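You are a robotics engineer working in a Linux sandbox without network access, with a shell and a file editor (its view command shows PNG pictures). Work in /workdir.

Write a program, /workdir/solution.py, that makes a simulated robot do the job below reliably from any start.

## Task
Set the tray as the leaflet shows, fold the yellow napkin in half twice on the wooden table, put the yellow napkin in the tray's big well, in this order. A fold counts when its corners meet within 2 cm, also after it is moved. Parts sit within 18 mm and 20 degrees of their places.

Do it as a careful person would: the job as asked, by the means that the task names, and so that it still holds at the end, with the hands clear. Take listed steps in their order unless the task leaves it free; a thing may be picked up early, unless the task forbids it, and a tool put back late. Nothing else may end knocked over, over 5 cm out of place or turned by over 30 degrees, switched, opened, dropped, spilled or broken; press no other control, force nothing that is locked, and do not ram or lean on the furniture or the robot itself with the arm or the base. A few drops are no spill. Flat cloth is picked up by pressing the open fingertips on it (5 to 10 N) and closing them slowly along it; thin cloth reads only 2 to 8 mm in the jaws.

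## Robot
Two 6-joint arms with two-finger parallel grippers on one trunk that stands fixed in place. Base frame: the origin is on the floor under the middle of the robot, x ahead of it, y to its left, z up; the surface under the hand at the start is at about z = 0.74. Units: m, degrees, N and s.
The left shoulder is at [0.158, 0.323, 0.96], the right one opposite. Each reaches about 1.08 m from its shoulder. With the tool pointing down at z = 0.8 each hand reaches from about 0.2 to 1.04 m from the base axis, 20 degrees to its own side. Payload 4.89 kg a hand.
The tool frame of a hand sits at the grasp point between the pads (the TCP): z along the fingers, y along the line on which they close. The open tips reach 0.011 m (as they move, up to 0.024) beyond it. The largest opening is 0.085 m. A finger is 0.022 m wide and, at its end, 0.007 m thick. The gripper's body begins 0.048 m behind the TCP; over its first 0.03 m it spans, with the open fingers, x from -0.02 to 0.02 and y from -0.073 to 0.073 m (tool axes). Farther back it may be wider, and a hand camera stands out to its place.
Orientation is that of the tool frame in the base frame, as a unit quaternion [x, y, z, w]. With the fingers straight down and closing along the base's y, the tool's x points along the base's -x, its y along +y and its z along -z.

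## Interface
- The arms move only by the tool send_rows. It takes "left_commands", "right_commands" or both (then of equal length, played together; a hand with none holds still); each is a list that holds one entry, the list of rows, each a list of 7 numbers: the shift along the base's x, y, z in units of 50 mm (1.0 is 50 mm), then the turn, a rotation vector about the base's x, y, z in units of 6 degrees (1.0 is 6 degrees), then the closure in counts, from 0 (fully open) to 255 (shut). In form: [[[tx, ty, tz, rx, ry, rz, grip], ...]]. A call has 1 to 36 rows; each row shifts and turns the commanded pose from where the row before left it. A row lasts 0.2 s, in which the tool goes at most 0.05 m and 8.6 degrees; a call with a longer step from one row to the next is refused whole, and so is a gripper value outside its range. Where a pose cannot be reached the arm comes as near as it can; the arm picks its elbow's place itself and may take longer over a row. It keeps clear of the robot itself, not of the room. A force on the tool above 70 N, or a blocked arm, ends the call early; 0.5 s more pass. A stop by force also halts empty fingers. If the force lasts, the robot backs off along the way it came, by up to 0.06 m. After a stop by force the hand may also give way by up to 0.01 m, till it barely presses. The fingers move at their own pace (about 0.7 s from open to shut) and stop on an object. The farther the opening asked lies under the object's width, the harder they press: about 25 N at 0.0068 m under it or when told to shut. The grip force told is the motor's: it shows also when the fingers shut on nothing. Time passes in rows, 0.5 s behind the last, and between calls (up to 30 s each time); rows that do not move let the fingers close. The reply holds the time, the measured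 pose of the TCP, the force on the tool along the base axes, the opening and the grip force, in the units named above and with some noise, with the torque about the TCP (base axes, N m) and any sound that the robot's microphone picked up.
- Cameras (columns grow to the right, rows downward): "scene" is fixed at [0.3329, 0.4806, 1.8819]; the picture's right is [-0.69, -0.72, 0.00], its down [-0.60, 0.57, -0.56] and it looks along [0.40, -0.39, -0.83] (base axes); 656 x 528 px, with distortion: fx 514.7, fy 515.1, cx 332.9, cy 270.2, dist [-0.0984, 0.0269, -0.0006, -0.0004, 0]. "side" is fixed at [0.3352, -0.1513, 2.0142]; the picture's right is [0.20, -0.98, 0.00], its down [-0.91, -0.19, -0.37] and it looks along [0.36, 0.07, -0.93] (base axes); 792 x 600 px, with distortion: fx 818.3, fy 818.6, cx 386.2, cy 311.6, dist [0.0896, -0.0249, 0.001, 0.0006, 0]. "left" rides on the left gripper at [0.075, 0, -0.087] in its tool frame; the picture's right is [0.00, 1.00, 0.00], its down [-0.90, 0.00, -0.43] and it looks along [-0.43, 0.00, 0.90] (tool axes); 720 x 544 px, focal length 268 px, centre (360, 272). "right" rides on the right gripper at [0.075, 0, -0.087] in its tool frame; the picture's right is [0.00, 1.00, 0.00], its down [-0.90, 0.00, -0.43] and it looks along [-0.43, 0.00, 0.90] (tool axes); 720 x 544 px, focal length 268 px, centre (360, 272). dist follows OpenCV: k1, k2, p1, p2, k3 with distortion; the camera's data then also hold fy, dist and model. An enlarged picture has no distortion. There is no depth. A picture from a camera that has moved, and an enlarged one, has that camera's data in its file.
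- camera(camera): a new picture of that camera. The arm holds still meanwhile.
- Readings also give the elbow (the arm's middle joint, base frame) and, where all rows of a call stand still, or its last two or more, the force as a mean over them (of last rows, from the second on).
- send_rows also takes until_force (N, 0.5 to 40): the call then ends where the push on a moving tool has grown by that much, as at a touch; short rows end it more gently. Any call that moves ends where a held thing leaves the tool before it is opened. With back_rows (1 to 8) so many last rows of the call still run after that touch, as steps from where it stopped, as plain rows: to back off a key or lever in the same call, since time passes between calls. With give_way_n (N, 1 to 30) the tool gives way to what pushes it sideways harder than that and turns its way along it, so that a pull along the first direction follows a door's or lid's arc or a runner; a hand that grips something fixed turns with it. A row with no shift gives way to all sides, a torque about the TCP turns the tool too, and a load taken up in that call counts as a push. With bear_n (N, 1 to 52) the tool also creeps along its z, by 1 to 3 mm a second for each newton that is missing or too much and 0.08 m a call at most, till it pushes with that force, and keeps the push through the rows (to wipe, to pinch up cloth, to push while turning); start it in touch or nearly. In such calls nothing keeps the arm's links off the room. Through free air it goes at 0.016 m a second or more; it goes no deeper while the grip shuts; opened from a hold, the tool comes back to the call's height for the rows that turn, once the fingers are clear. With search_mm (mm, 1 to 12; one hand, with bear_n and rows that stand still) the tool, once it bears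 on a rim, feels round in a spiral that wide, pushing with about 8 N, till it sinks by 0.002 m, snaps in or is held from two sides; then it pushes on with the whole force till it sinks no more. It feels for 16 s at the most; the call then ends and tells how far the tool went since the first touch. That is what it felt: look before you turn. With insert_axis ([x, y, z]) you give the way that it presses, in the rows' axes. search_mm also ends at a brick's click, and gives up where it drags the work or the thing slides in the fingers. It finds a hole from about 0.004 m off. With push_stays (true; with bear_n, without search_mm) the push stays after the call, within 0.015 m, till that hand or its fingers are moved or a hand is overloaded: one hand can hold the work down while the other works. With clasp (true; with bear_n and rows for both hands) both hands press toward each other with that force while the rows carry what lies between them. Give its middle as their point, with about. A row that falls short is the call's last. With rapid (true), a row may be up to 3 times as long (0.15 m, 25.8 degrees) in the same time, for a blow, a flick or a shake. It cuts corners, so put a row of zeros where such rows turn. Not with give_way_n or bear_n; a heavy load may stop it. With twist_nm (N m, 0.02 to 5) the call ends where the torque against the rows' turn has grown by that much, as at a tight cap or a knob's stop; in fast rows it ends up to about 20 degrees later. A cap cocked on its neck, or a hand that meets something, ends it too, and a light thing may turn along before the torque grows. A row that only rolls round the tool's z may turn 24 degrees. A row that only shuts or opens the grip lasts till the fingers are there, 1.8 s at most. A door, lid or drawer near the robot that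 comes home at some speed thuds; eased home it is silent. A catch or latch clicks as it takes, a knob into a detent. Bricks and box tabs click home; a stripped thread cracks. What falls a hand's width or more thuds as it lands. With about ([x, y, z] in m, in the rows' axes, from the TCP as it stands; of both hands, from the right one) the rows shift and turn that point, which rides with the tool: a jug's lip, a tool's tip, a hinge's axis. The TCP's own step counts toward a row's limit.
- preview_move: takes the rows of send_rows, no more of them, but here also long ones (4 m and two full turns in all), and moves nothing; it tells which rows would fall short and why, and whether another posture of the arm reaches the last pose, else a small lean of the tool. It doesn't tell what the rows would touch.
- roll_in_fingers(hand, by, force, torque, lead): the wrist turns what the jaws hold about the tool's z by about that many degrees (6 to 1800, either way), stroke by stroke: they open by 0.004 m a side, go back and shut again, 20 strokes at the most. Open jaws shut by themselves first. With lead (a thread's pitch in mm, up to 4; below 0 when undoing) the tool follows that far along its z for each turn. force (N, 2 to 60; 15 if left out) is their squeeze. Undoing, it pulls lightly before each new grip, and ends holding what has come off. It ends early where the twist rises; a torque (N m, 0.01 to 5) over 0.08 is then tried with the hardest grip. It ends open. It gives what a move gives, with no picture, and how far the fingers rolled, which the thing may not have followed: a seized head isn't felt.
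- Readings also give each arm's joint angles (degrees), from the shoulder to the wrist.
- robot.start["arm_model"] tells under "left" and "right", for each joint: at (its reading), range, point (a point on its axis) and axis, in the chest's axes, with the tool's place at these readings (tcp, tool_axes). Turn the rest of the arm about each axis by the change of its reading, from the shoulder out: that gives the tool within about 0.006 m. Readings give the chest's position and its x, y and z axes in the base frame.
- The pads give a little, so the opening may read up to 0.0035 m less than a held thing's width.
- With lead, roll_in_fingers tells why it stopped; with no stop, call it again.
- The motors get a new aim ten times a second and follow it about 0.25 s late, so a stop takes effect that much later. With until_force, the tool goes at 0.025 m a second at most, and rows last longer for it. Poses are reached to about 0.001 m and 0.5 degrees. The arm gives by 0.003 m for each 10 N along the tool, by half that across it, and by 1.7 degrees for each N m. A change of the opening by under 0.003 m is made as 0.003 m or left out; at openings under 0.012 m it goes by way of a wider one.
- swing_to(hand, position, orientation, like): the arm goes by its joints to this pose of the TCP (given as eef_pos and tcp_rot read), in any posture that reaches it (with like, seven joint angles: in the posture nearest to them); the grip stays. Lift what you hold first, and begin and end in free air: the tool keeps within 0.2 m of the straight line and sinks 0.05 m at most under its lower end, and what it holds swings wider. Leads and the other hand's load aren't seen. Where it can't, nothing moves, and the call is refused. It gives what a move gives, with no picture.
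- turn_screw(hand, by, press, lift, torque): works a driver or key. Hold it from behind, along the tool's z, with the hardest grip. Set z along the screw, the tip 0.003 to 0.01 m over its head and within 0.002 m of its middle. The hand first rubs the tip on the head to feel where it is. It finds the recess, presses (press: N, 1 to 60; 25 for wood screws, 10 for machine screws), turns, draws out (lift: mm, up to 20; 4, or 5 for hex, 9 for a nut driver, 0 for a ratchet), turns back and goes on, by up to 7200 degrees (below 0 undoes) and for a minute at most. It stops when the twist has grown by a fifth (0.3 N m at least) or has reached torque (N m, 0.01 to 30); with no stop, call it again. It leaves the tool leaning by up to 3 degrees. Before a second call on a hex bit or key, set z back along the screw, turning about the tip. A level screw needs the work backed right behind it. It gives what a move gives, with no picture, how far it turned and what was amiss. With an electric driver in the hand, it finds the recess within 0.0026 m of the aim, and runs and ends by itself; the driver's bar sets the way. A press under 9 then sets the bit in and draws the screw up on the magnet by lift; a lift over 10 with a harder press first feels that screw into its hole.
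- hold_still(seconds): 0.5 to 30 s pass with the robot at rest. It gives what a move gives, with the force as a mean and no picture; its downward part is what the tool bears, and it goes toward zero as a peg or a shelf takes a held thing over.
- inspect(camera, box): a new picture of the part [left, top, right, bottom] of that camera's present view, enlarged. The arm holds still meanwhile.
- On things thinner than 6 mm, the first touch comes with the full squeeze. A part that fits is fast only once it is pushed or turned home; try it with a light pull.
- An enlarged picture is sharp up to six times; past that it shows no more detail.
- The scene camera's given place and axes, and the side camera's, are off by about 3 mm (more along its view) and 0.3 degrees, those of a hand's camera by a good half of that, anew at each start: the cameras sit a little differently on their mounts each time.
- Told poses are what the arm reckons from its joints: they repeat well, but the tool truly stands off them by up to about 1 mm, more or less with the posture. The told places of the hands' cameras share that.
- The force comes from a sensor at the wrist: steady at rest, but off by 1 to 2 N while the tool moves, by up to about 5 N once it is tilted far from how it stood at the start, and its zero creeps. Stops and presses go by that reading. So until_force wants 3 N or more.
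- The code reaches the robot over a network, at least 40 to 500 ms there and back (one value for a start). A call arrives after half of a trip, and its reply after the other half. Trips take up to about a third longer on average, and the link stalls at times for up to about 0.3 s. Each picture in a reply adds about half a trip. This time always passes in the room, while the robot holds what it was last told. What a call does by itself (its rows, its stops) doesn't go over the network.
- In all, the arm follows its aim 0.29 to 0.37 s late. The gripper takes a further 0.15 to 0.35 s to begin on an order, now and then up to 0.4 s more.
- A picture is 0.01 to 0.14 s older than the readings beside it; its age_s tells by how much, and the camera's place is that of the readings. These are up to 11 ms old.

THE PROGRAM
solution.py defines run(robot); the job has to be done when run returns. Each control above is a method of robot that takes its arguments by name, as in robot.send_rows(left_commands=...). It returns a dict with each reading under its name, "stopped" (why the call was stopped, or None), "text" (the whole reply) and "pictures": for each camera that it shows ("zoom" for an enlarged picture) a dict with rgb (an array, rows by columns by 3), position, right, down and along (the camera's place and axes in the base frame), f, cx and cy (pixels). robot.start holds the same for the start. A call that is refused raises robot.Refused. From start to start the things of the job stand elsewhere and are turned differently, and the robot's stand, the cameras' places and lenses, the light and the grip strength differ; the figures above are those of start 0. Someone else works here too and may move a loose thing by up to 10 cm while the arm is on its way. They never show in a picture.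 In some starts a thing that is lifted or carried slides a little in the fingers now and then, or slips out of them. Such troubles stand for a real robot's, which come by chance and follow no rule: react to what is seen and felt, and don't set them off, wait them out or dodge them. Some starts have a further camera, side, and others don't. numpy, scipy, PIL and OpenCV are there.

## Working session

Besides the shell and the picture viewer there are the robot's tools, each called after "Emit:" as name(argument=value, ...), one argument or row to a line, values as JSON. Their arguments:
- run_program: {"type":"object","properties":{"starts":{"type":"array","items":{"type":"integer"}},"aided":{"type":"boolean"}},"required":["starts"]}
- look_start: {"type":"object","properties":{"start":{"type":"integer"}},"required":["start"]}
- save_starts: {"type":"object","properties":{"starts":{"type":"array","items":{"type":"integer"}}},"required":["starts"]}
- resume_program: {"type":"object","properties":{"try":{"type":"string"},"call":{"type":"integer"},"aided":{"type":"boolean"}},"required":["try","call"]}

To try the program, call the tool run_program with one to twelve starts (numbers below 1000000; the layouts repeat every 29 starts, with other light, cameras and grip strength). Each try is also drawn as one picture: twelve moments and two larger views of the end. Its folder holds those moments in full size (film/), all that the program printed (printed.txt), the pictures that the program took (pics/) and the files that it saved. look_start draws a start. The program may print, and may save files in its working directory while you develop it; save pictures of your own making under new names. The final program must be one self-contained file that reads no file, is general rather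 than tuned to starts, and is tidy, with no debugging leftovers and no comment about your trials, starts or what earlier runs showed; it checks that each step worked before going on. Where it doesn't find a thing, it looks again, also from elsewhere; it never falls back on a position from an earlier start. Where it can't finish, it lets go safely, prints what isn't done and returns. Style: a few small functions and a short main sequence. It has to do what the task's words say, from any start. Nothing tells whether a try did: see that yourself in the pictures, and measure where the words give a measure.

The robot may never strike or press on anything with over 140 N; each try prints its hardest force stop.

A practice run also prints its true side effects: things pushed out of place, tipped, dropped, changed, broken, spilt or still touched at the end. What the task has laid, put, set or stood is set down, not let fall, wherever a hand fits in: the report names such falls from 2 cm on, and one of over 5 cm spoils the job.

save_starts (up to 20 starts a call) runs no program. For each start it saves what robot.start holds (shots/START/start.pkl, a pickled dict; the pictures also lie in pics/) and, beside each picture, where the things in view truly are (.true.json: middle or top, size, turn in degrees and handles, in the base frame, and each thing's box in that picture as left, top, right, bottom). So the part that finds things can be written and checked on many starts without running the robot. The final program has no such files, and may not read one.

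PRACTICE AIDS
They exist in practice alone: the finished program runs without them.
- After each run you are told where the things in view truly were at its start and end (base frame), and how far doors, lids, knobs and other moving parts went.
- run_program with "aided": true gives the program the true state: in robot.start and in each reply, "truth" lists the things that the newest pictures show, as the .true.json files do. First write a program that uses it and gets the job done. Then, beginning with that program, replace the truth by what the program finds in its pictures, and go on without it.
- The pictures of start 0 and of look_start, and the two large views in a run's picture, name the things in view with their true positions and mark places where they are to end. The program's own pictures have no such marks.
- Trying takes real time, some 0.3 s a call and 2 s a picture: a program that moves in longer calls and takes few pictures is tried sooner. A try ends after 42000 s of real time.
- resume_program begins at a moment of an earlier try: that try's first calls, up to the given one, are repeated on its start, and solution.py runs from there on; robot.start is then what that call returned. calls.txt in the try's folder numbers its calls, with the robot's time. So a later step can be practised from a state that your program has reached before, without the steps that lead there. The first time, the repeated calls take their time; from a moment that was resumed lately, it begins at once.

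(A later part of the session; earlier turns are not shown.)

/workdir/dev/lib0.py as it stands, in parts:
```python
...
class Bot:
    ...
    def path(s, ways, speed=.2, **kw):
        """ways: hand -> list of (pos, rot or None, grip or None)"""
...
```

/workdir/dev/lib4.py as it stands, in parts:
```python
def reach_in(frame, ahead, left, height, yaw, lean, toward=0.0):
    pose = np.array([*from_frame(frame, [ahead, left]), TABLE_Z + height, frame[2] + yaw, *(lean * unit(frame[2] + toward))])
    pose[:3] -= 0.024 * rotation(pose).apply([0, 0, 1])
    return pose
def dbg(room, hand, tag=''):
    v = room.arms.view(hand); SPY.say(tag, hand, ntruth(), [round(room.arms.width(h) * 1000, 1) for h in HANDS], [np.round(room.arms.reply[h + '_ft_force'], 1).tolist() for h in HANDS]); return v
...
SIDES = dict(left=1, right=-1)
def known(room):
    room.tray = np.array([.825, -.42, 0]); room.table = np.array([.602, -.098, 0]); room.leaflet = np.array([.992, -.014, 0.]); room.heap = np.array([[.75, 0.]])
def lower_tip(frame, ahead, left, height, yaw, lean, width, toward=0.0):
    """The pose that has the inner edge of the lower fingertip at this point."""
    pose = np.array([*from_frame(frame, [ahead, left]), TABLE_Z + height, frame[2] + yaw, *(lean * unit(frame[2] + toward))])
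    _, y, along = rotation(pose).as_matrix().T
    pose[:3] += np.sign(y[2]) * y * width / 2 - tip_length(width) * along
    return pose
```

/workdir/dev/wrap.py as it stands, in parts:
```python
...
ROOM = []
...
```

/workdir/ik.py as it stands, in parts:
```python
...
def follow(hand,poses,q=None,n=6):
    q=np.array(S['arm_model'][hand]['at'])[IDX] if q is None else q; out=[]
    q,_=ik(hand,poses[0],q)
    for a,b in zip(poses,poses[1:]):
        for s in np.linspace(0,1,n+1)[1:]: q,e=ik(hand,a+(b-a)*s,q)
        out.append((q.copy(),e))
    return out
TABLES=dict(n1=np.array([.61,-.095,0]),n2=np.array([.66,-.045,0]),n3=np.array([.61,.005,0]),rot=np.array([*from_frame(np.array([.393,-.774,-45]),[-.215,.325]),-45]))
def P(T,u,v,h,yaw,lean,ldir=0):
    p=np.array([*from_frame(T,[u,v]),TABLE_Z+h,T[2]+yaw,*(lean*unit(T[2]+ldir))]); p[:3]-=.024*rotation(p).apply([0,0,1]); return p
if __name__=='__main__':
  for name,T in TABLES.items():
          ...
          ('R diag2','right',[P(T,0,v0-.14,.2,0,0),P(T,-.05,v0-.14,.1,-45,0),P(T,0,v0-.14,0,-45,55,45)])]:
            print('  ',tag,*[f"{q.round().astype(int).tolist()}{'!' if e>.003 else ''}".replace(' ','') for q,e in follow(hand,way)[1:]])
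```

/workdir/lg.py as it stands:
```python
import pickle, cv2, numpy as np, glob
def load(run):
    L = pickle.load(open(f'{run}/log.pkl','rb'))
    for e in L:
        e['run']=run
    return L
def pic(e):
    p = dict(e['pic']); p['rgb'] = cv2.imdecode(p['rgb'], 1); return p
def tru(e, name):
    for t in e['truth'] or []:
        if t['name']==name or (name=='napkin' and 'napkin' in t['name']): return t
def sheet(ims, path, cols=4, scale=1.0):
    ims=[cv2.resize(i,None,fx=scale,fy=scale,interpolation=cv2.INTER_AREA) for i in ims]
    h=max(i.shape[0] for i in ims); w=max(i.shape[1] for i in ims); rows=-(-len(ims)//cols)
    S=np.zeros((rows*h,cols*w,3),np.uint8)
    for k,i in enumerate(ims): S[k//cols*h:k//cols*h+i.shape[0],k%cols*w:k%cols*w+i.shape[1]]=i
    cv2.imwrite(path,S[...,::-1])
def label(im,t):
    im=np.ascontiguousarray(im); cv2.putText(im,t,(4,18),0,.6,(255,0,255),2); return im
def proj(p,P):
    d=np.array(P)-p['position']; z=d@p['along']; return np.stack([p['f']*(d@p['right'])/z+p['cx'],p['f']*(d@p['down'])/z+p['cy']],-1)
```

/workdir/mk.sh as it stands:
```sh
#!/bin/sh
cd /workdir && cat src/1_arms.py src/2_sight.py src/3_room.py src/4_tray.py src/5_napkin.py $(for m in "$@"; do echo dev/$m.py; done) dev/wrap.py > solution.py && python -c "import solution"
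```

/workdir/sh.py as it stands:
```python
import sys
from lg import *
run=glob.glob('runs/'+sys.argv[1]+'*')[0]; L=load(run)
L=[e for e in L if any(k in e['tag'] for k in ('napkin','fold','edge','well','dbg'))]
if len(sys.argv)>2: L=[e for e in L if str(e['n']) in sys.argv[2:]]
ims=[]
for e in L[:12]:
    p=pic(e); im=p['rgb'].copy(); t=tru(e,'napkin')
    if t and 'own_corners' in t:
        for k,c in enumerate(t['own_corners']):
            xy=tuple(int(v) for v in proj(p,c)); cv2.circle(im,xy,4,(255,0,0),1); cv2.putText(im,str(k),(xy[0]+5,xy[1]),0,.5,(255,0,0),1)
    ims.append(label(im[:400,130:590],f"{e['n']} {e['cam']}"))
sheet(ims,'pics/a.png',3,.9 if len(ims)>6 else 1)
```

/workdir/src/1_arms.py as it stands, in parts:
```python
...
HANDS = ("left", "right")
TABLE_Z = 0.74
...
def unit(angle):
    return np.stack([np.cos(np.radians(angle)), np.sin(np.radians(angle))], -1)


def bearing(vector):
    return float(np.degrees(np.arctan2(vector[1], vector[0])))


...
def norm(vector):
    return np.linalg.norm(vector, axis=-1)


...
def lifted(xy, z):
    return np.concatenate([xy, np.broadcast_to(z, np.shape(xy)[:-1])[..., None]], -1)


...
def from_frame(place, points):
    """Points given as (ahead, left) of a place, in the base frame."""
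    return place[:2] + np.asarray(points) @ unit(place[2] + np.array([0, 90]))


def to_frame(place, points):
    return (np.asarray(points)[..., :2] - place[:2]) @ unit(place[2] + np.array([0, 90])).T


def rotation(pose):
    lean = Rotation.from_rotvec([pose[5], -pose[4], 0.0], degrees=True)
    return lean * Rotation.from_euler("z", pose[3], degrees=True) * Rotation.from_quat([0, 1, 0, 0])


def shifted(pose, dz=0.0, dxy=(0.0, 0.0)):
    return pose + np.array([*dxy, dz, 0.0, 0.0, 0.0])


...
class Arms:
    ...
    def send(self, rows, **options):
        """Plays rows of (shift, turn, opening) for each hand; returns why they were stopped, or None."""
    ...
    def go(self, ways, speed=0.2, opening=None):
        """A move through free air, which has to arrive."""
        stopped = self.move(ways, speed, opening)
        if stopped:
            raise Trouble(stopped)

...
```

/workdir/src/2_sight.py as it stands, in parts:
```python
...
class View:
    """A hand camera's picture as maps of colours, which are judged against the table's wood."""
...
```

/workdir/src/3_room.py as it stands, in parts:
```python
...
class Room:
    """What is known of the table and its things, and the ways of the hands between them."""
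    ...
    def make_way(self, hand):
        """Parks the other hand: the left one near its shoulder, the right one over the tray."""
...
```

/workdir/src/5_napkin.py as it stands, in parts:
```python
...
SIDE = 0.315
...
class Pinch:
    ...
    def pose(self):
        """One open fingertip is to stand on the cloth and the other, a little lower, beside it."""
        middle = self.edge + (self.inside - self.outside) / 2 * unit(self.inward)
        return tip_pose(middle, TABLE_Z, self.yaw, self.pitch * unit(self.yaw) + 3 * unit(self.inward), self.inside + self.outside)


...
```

View /workdir/pics/a.png

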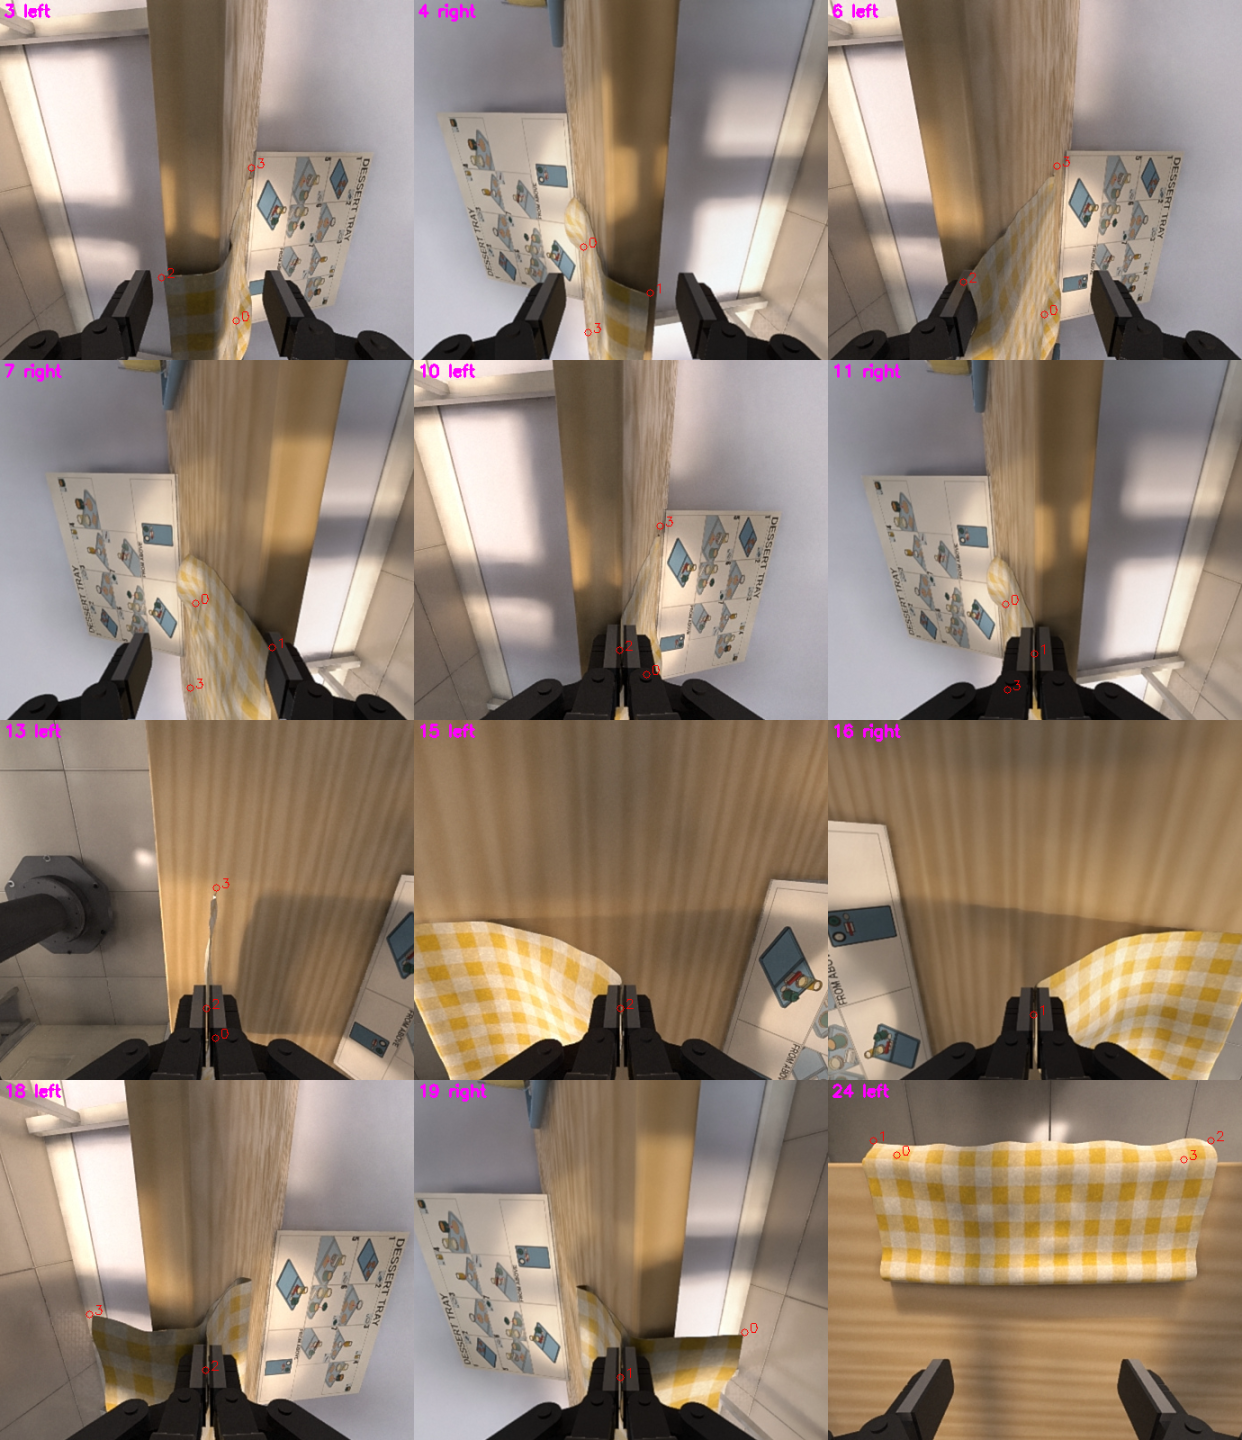

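```bash
cd /workdir && cat >> dev/lib4.py <<'E'
def tc():
    C = np.array(next(t for k, t in SPY.T.items() if 'napkin' in k and 'own_corners' in t)['own_corners'])
    return np.c_[to_frame(ROOM[0].table, C), C[:, 2] - .74]
def scoop(room, bench, holds, lean=78, toward=0., W=.06):
    arms = room.arms
    def at(hand, a, h, w): return lower_tip(bench, a, holds[hand][0], h, holds[hand][1], lean, w, toward)
    arms.go({hand: [at(hand, -.06, .04, W), at(hand, -.05, -.036, W)] for hand in holds}, .12, W)
    arms.go({hand: [at(hand, -.003, -.036, W)] for hand in holds}, .06)
    arms.go({hand: [at(hand, -.003, -.024, W), at(hand, -.007, -.012, W), at(hand, -.009, -.001, W), at(hand, -.003, .001, W)] for hand in holds}, .03)
    ws = np.linspace(W, 0, 11)
    arms.opening.update({hand: 0 for hand in holds})
    arms.send({hand: [((at(hand, 0, 0, b) - at(hand, 0, 0, a))[:3], np.zeros(3), max(0, b - .012)) for a, b in zip(ws, ws[1:])] + [(np.zeros(3), np.zeros(3), 0)] for hand in holds})
def release(room, hands):
    arms = room.arms; rows = {}
    for hand in hands:
        y = rotation(arms.pose(hand)).apply([0, 1, 0]); n = y * np.sign(y[2]); arms.opening[hand] = .018
        rows[hand] = [(n * .007, np.zeros(3), .018), (n * 0, np.zeros(3), .018)]
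    arms.send(rows)
    arms.go({hand: [shifted(arms.pose(hand), 0, -.045 * unit(bearing(arms.pose(hand)[4:])))] for hand in hands}, .06)
E
cat > dev/m5.py <<'E'
def run(robot):
    room = Room(robot); arms = room.arms; known(room)
    bench = np.array([*from_frame(room.table, [0, .122]), 0]); arms.opening.update(left=0, right=0)
    def draw(frame, way, speed):
        arms.go({hand: [reach_in(frame, a, SIDES[hand] * (SIDE / 2 - .019), h, -90 * SIDES[hand], lean) for a, h, lean in way] for hand in HANDS}, speed)
    u = .152
    for k in range(4):
        u += .012; draw(bench, [(u, .135, 20)], .06); dbg(room, 'left', f'drag {u}'); C = tc()
        if np.hypot(C[0, 0], C[0, 2]) < .032: break
    dbg(room, 'right', 'dragged')
    draw(bench, [(.1, .1, 40), (.04, .05, 55), (-.002, .02, 70), (-.003, .009, 70)], .1)
    release(room, HANDS)
    arms.go({hand: [reach_in(bench, -.06, SIDES[hand] * .14, .12, -90 * SIDES[hand], 0)] for hand in HANDS}, .1)
    room.make_way('left')
    arms.go({'left': [reach_in(bench, -.02, .0, .2, 0, 0)]}); dbg(room, 'left', 'halved')
    arms.go({'left': [reach_in(bench, -.06, .14, .12, 90, 0)]})
    scoop(room, bench, {'left': (.14, 90)}); dbg(room, 'left', 'scooped')
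    def arc(t): return reach_in(bench, -.003, .139 * np.cos(np.radians(t)) , .012 + .115 * np.sin(np.radians(t)), 90 - t, 78)
    arms.go({'left': [arc(t) for t in (20, 40, 60, 90)]}, .12); dbg(room, 'right', 'mid')
    arms.go({'left': [arc(t) for t in (120, 140, 160, 180)]}, .12); dbg(room, 'right', 'over')
    release(room, ['left'])
    arms.go({'left': [reach_in(bench, -.06, -.1, .12, -90, 0), reach_in(bench, -.02, -.07, .2, 0, 0)]}); dbg(room, 'left', 'quartered')
E
./mk.sh lib4 m5
```

```text
(no output)
```

Emit:
resume_program(
  try="022_start13",
  call=244,
  aided=true,
)

```text
start 13: the program ran to its end; ended at 512 s after 30 calls; force stops 0; side effects: none; picture: runs/023_start13/film.png
truly, at the start (base frame, m): small saucer middle [0.893, 0.141, 0.745], turned -80.0 degrees; small pudding glass middle [0.676, 0.157, 0.774], turned -18.0 degrees; crumb pot middle [0.674, 0.368, 0.757], turned -100.0 degrees; spoon rest middle [0.928, -0.113, 0.746], turned -101.0 degrees; crumb pot lid middle [0.867, 0.335, 0.753], turned -42.0 degrees; red sundae spoon middle [0.783, 0.154, 0.746], turned -107.0 degrees; yellow napkin middle [0.764, -0.091, 0.755], its own corners [[0.795, -0.072, 0.741], [0.845, -0.135, 0.747], [0.773, -0.17, 0.741], [0.668, 0.009, 0.741]], 34% lying open; wooden table top [0.898, -0.095, 0.74], turned -90.0 degrees; tray's big well top [0.753, -0.42, 0.745], turned -90.0 degrees; serving tray middle [0.825, -0.42, 0.749], turned -90.0 degrees
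truly, at the end (base frame, m): small saucer middle [0.957, -0.37, 0.749], turned -168.0 degrees; small pudding glass middle [0.954, -0.37, 0.786], turned -62.0 degrees; crumb pot middle [0.956, -0.47, 0.762], turned 158.0 degrees; spoon rest middle [0.904, -0.42, 0.751], turned -90.0 degrees; crumb pot lid middle [0.97, -0.471, 0.793], turned -118.0 degrees; red sundae spoon middle [0.892, -0.434, 0.764], turned -90.0 degrees; yellow napkin middle [0.636, -0.05, 0.744], its own corners [[0.588, -0.129, 0.704], [0.58, -0.128, 0.725], [0.579, -0.13, 0.733], [0.58, -0.135, 0.748]], 23% lying open; wooden table top [0.898, -0.095, 0.74], turned -90.0 degrees; tray's big well top [0.753, -0.42, 0.745], turned -90.0 degrees; serving tray middle [0.825, -0.42, 0.749], turned -90.0 degrees
```

```bash
cd /workdir && cat runs/023_start13/trace.txt | cut -c1-190 | head -24; sed -i 's/im\[:400,130:590\]/im[:420,60:660]/; s/3,.9 if len(ims)>6 else 1/3,.7/' sh.py; python sh.py 023
```

```text
[2 457.5] drag 0.164 left C [[-17, -28, -62], [156, -25, 158], [155, 275, 161], [-11, 281, -58]] 03:309 12:300 01:280 32:275 02:414 13:410 top 0.901 [1.6, 1.6] [[0.3, 0.8, 1.4], [-0.8, -1.4,
[4 459.1] drag 0.17600000000000002 left C [[-17, -28, -62], [168, -26, 159], [166, 274, 161], [-11, 281, -58]] 03:309 12:300 01:288 32:282 02:418 13:416 top 0.901 [1.6, 1.6] [[0.2, 0.4, 1.3]
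[6 460.9] drag 0.18800000000000003 left C [[-15, -29, -48], [180, -26, 158], [179, 275, 160], [-10, 281, -44]] 03:310 12:301 01:284 32:278 02:416 13:414 top 0.9 [1.6, 1.6] [[0.3, 0.7, 1.0], 
[8 462.3] drag 0.20000000000000004 left C [[-24, -29, -27], [192, -25, 158], [190, 274, 160], [-20, 282, -25]] 03:311 12:299 01:284 32:280 02:415 13:416 top 0.9 [1.6, 1.6] [[0.2, 0.2, 1.3], 
[9 462.3] dragged right C [[-23, -29, -27], [191, -25, 158], [190, 274, 160], [-19, 282, -25]] 03:311 12:299 01:283 32:279 02:415 13:415 top 0.9 [1.6, 1.6] [[0.2, 0.2, 1.3], [-0.6, -0.6, -1.
[16 480.9] halved left C [[-19, -29, -34], [-20, -27, -18], [-19, 279, -16], [-17, 282, -30]] 03:311 12:306 01:16 32:14 02:309 13:309 top 0.755 [18.5, 85.3] [[0.6, 0.0, 1.2], [-0.4, 0.2, -0.
[22 495.5] scooped left C [[-18, -29, -35], [-20, -27, -18], [-25, 267, 7], [-9, 275, 3]] 03:306 12:295 01:17 32:18 02:299 13:303 top 0.755 [2.3, 85.3] [[0.8, 4.6, 4.2], [-0.6, 0.2, -0.6]]
[24 499.3] mid right C [[-17, -28, -35], [-21, -27, -17], [-25, 122, 134], [-6, 122, 142]] 03:232 12:212 01:18 32:21 02:226 13:218 top 0.883 [2.3, 85.3] [[1.2, 4.3, 1.1], [-0.2, 0.2, -0.1]]
[26 503.1] over right C [[-16, -31, -36], [-25, -29, -12], [-26, -18, 17], [-9, -33, 14]] 03:51 12:31 01:26 32:23 02:55 13:31 top 0.772 [2.3, 85.3] [[1.4, 5.1, 1.4], [-0.5, 0.2, -0.5]]
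[30 511.6] quartered left C [[-14, -31, -36], [-22, -30, -15], [-23, -32, -7], [-22, -37, 8]] 03:45 12:8 01:22 32:16 02:30 13:24 top 0.772 [18.5, 85.3] [[-0.2, -0.3, 0.9], [-0.3, 0.3, -0.3]]
[30 511.6] real 355
```

View /workdir/pics/a.png

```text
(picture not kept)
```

```bash
cd /workdir && cat > ik2.py <<'E'
from ik import *
import sys
def pose_of(place, turn):
    along = turn.apply([0, 0, 1])
    lean = along[:2] / max(norm(along[:2]), 1e-9) * np.degrees(np.arccos(np.clip(-along[2], -1, 1)))
    spin = Rotation.from_rotvec([-lean[1], lean[0], 0.0], degrees=True) * turn
    return np.array([*place, bearing(spin.apply([-1, 0, 0])), *lean])
def H(T,u,v,h,side,lean,splay,yaw=0):
    R=Rotation.from_euler('xyz',[-side*splay,-lean,T[2]+yaw],degrees=True)*rotation([0,0,0,-90*side,0,0])
    return pose_of(np.array([*from_frame(T,[u,v]),TABLE_Z+h])-R.apply([0,0,.024]),R)
def show(tag,hand,way):
    print('  ',tag,*[f"{q.round().astype(int).tolist()}{'!' if e>.003 else ''}".replace(' ','') for q,e in follow(hand,way,n=5)[1:]])
if __name__=='__main__':
  for name,T in TABLES.items():
    for v0 in ((.05,) if name!='rot' else (.25,)):
        print(name,v0)
        for hand,s in (('left',1),('right',-1)):
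          for w,sp in ((.139,0),(.139,20),(.06,20)):
            if name!='rot' and (w,sp)==(.139,0): continue
            v=v0+s*w
            show(f'{hand[0]} {w} {sp}',hand,[P(T,0,v,.2,0,0),H(T,-.02,v,.1,s,0,0),H(T,-.05,v,-.006,s,78,sp),H(T,0,v,.02,s,78,sp),H(T,-.03,v,.31,s,0,sp),H(T,.2,v,.2,s,45 if name=='rot' else 20,sp)])
        show('carry','right',[P(T,0,v0,.2,0,0),H(T,-.02,v0-.06,.1,-1,0,0),H(T,0,v0-.06,0,-1,78,20),H(T,.08,v0,.25,-1,0,-25),H(T,.21,-.39,.22,-1,0,-25,-45),H(T,.09,-.27,.02,-1,40,-25,-45)])
E
python ik2.py
```

```text
n1 0.05
   l 0.139 20 [20,76,121,275,90,-86] [17,71,118,267,87,-86] [11,10,93,107,70,-79] [9,35,80,138,73,-82]
   l 0.06 20 [32,74,113,265,101,-84] [28,70,110,259,97,-84] [18,15,87,109,71,-71] [15,40,73,137,76,-76]
   r 0.139 20 [2,79,127,285,72,-89] [2,72,125,275,72,-90] [1,5,97,103,70,-89] [1,32,85,138,70,-89]
   r 0.06 20 [18,76,122,277,88,-86] [16,71,119,268,85,-87] [10,9,93,106,70,-80] [8,35,81,138,73,-83]
   carry [16,74,117,269,85,-87] [28,44,48,80,112,-60] [-8,53,35,72,110,-50] [10,46,97,141,136,-25]
n2 0.05
   l 0.139 20 [9,75,119,273,79,-88] [8,70,116,265,78,-88] [5,14,88,103,70,-85] [4,39,73,134,71,-86]
   l 0.06 20 [21,74,113,266,91,-86] [19,70,110,258,89,-86] [13,18,83,105,70,-77] [10,43,67,133,74,-80]
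   r 0.139 20 [11,75,119,272,81,-88] [9,70,115,264,79,-88] [6,14,87,103,70,-84] [5,40,72,134,72,-85]
   r 0.06 20 [23,74,112,265,92,-85] [20,70,109,257,90,-86] [13,18,82,105,71,-76] [11,44,66,133,74,-79]
   carry [20,73,107,258,90,-86] [29,64,11,61,112,-58] [-5,71,0,56,109,-47]! [13,51,83,130,136,-21]
n3 0.05
   l 0.139 20 [0,80,128,286,70,-90] [0,73,125,276,70,-90] [0,5,97,102,70,-90] [0,32,86,138,70,-90]
   l 0.06 20 [16,77,122,278,86,-87] [14,71,120,269,84,-87] [9,9,94,106,70,-81] [7,35,82,138,72,-83]
   r 0.139 20 [22,76,120,274,91,-86] [19,70,117,266,88,-86] [12,10,92,107,70,-78] [9,36,80,138,73,-81]
   r 0.06 20 [33,74,112,264,102,-83] [29,70,109,258,99,-84] [19,16,86,109,71,-70] [16,40,72,137,76,-75]
   carry [29,73,107,259,99,-84] [34,61,15,62,111,-53] [-1,56,30,68,108,-44] [18,48,88,126,135,-13]
rot 0.25
   l 0.139 0 [21,75,88,240,66,-95] [23,75,80,232,68,-95] [29,58,12,70,90,-106] [29,74,18,136,79,-101]
   l 0.139 20 [13,77,82,231,39,-100] [16,77,74,223,41,-99] [23,65,0,58,71,-113]! [24,84,0,122,56,-107]!
   l 0.06 20 [20,76,85,235,46,-97] [22,76,77,228,48,-96] [28,59,12,65,71,-108] [29,78,10,128,59,-103]
   r 0.139 0 [32,70,119,237,162,-48] [25,68,119,245,157,-60] [-1,-3,103,100,90,-46] [-4,20,118,175,118,-59]
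   r 0.139 20 [25,77,124,274,139,-73] [17,73,126,274,130,-76] [-10,-13,117,116,74,-54] [-14,18,127,194,93,-69]
   r 0.06 20 [29,74,114,259,142,-71] [22,70,116,260,136,-74] [-2,-2,109,120,76,-45] [-6,24,117,189,99,-63]
   carry [22,73,114,261,136,-74] [7,38,56,74,105,-35] [-59,12,101,99,111,-56] [-30,27,140,161,136,-18]
```

```bash
cd /workdir && cat > /tmp/e.py <<'E'
import sys; sys.path.insert(0,'/workdir')
exec(open('src/1_arms.py').read()); exec(open('src/2_sight.py').read())
from lg import *
T=np.array([.602,-.098,0])
for run in ['021_start13','022_start13','023_start13']:
    for e in load('runs/'+run):
        v=View(pic(e)); cam=to_frame(T,v.place); out=[]
        if cam[0]<-.03: continue
        for dv in (-.2,-.1,0,.05,.1,.2):
            G=np.stack(np.meshgrid(np.arange(-.02,.0301,.0005),cam[1]+dv+np.linspace(-.02,.02,9),indexing='ij'),-1)
            P=lifted(from_frame(T,G),TABLE_Z); w=v.at('wood',P).mean(1)
            if v.at('seen',P).min()>.5 and w[-5:].mean()>.8 and w[:5].mean()<.2: out.append(round(float(.03025-w.sum()*.0005)*1000,1))
        if out: print(run,e['n'],e['cam'],cam.round(3),round(v.place[2]-.74,2),out)
L=load('runs/021_start13'); ims=[]
for e in L:
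    if e['n'] in (31,34,35,43):
        p=pic(e); im=p['rgb'].copy()
        for x,c in ((.602,(255,0,0)),(.6105,(0,0,255))):
            for y in np.arange(-.4,.4,.01):
                q=proj(p,[x,y,.74]); 
                if 0<q[0]<719 and 0<q[1]<543: im[int(round(q[1])),int(round(q[0]))]=c
        ims.append(cv2.resize(im[150:330,290:430],None,fx=2.4,fy=2.4,interpolation=cv2.INTER_NEAREST))
sheet(ims,'pics/a.png',4,1)
E
python /tmp/e.py
```

```text
021_start13 1 right [-0.002 -0.34 ] 0.39 [0.0, -0.6, -0.9, -0.7, -1.0, -0.6]
021_start13 6 right [0.096 0.009] 0.42 [-1.1, -0.3, -0.4, 0.5, 1.5, 0.6]
021_start13 31 left [0.016 0.328] 0.11 [-0.5]
021_start13 34 left [-0.02   0.335] 0.23 [-4.5, -4.1]
021_start13 35 right [-0.022 -0.095] 0.23 [-4.3, -2.8]
022_start13 13 left [0.08  0.335] 0.42 [0.1, 1.0, 0.6]
022_start13 24 left [0.039 0.121] 0.25 [-0.8, 0.2]
023_start13 24 right [-0.002 -0.342] 0.39 [-0.1, -0.5, -0.2, -0.6, -1.1, -2.4]
023_start13 26 right [-0.002 -0.342] 0.39 [-0.1, -0.6, -0.3, -0.9, -1.4, -2.4]
```

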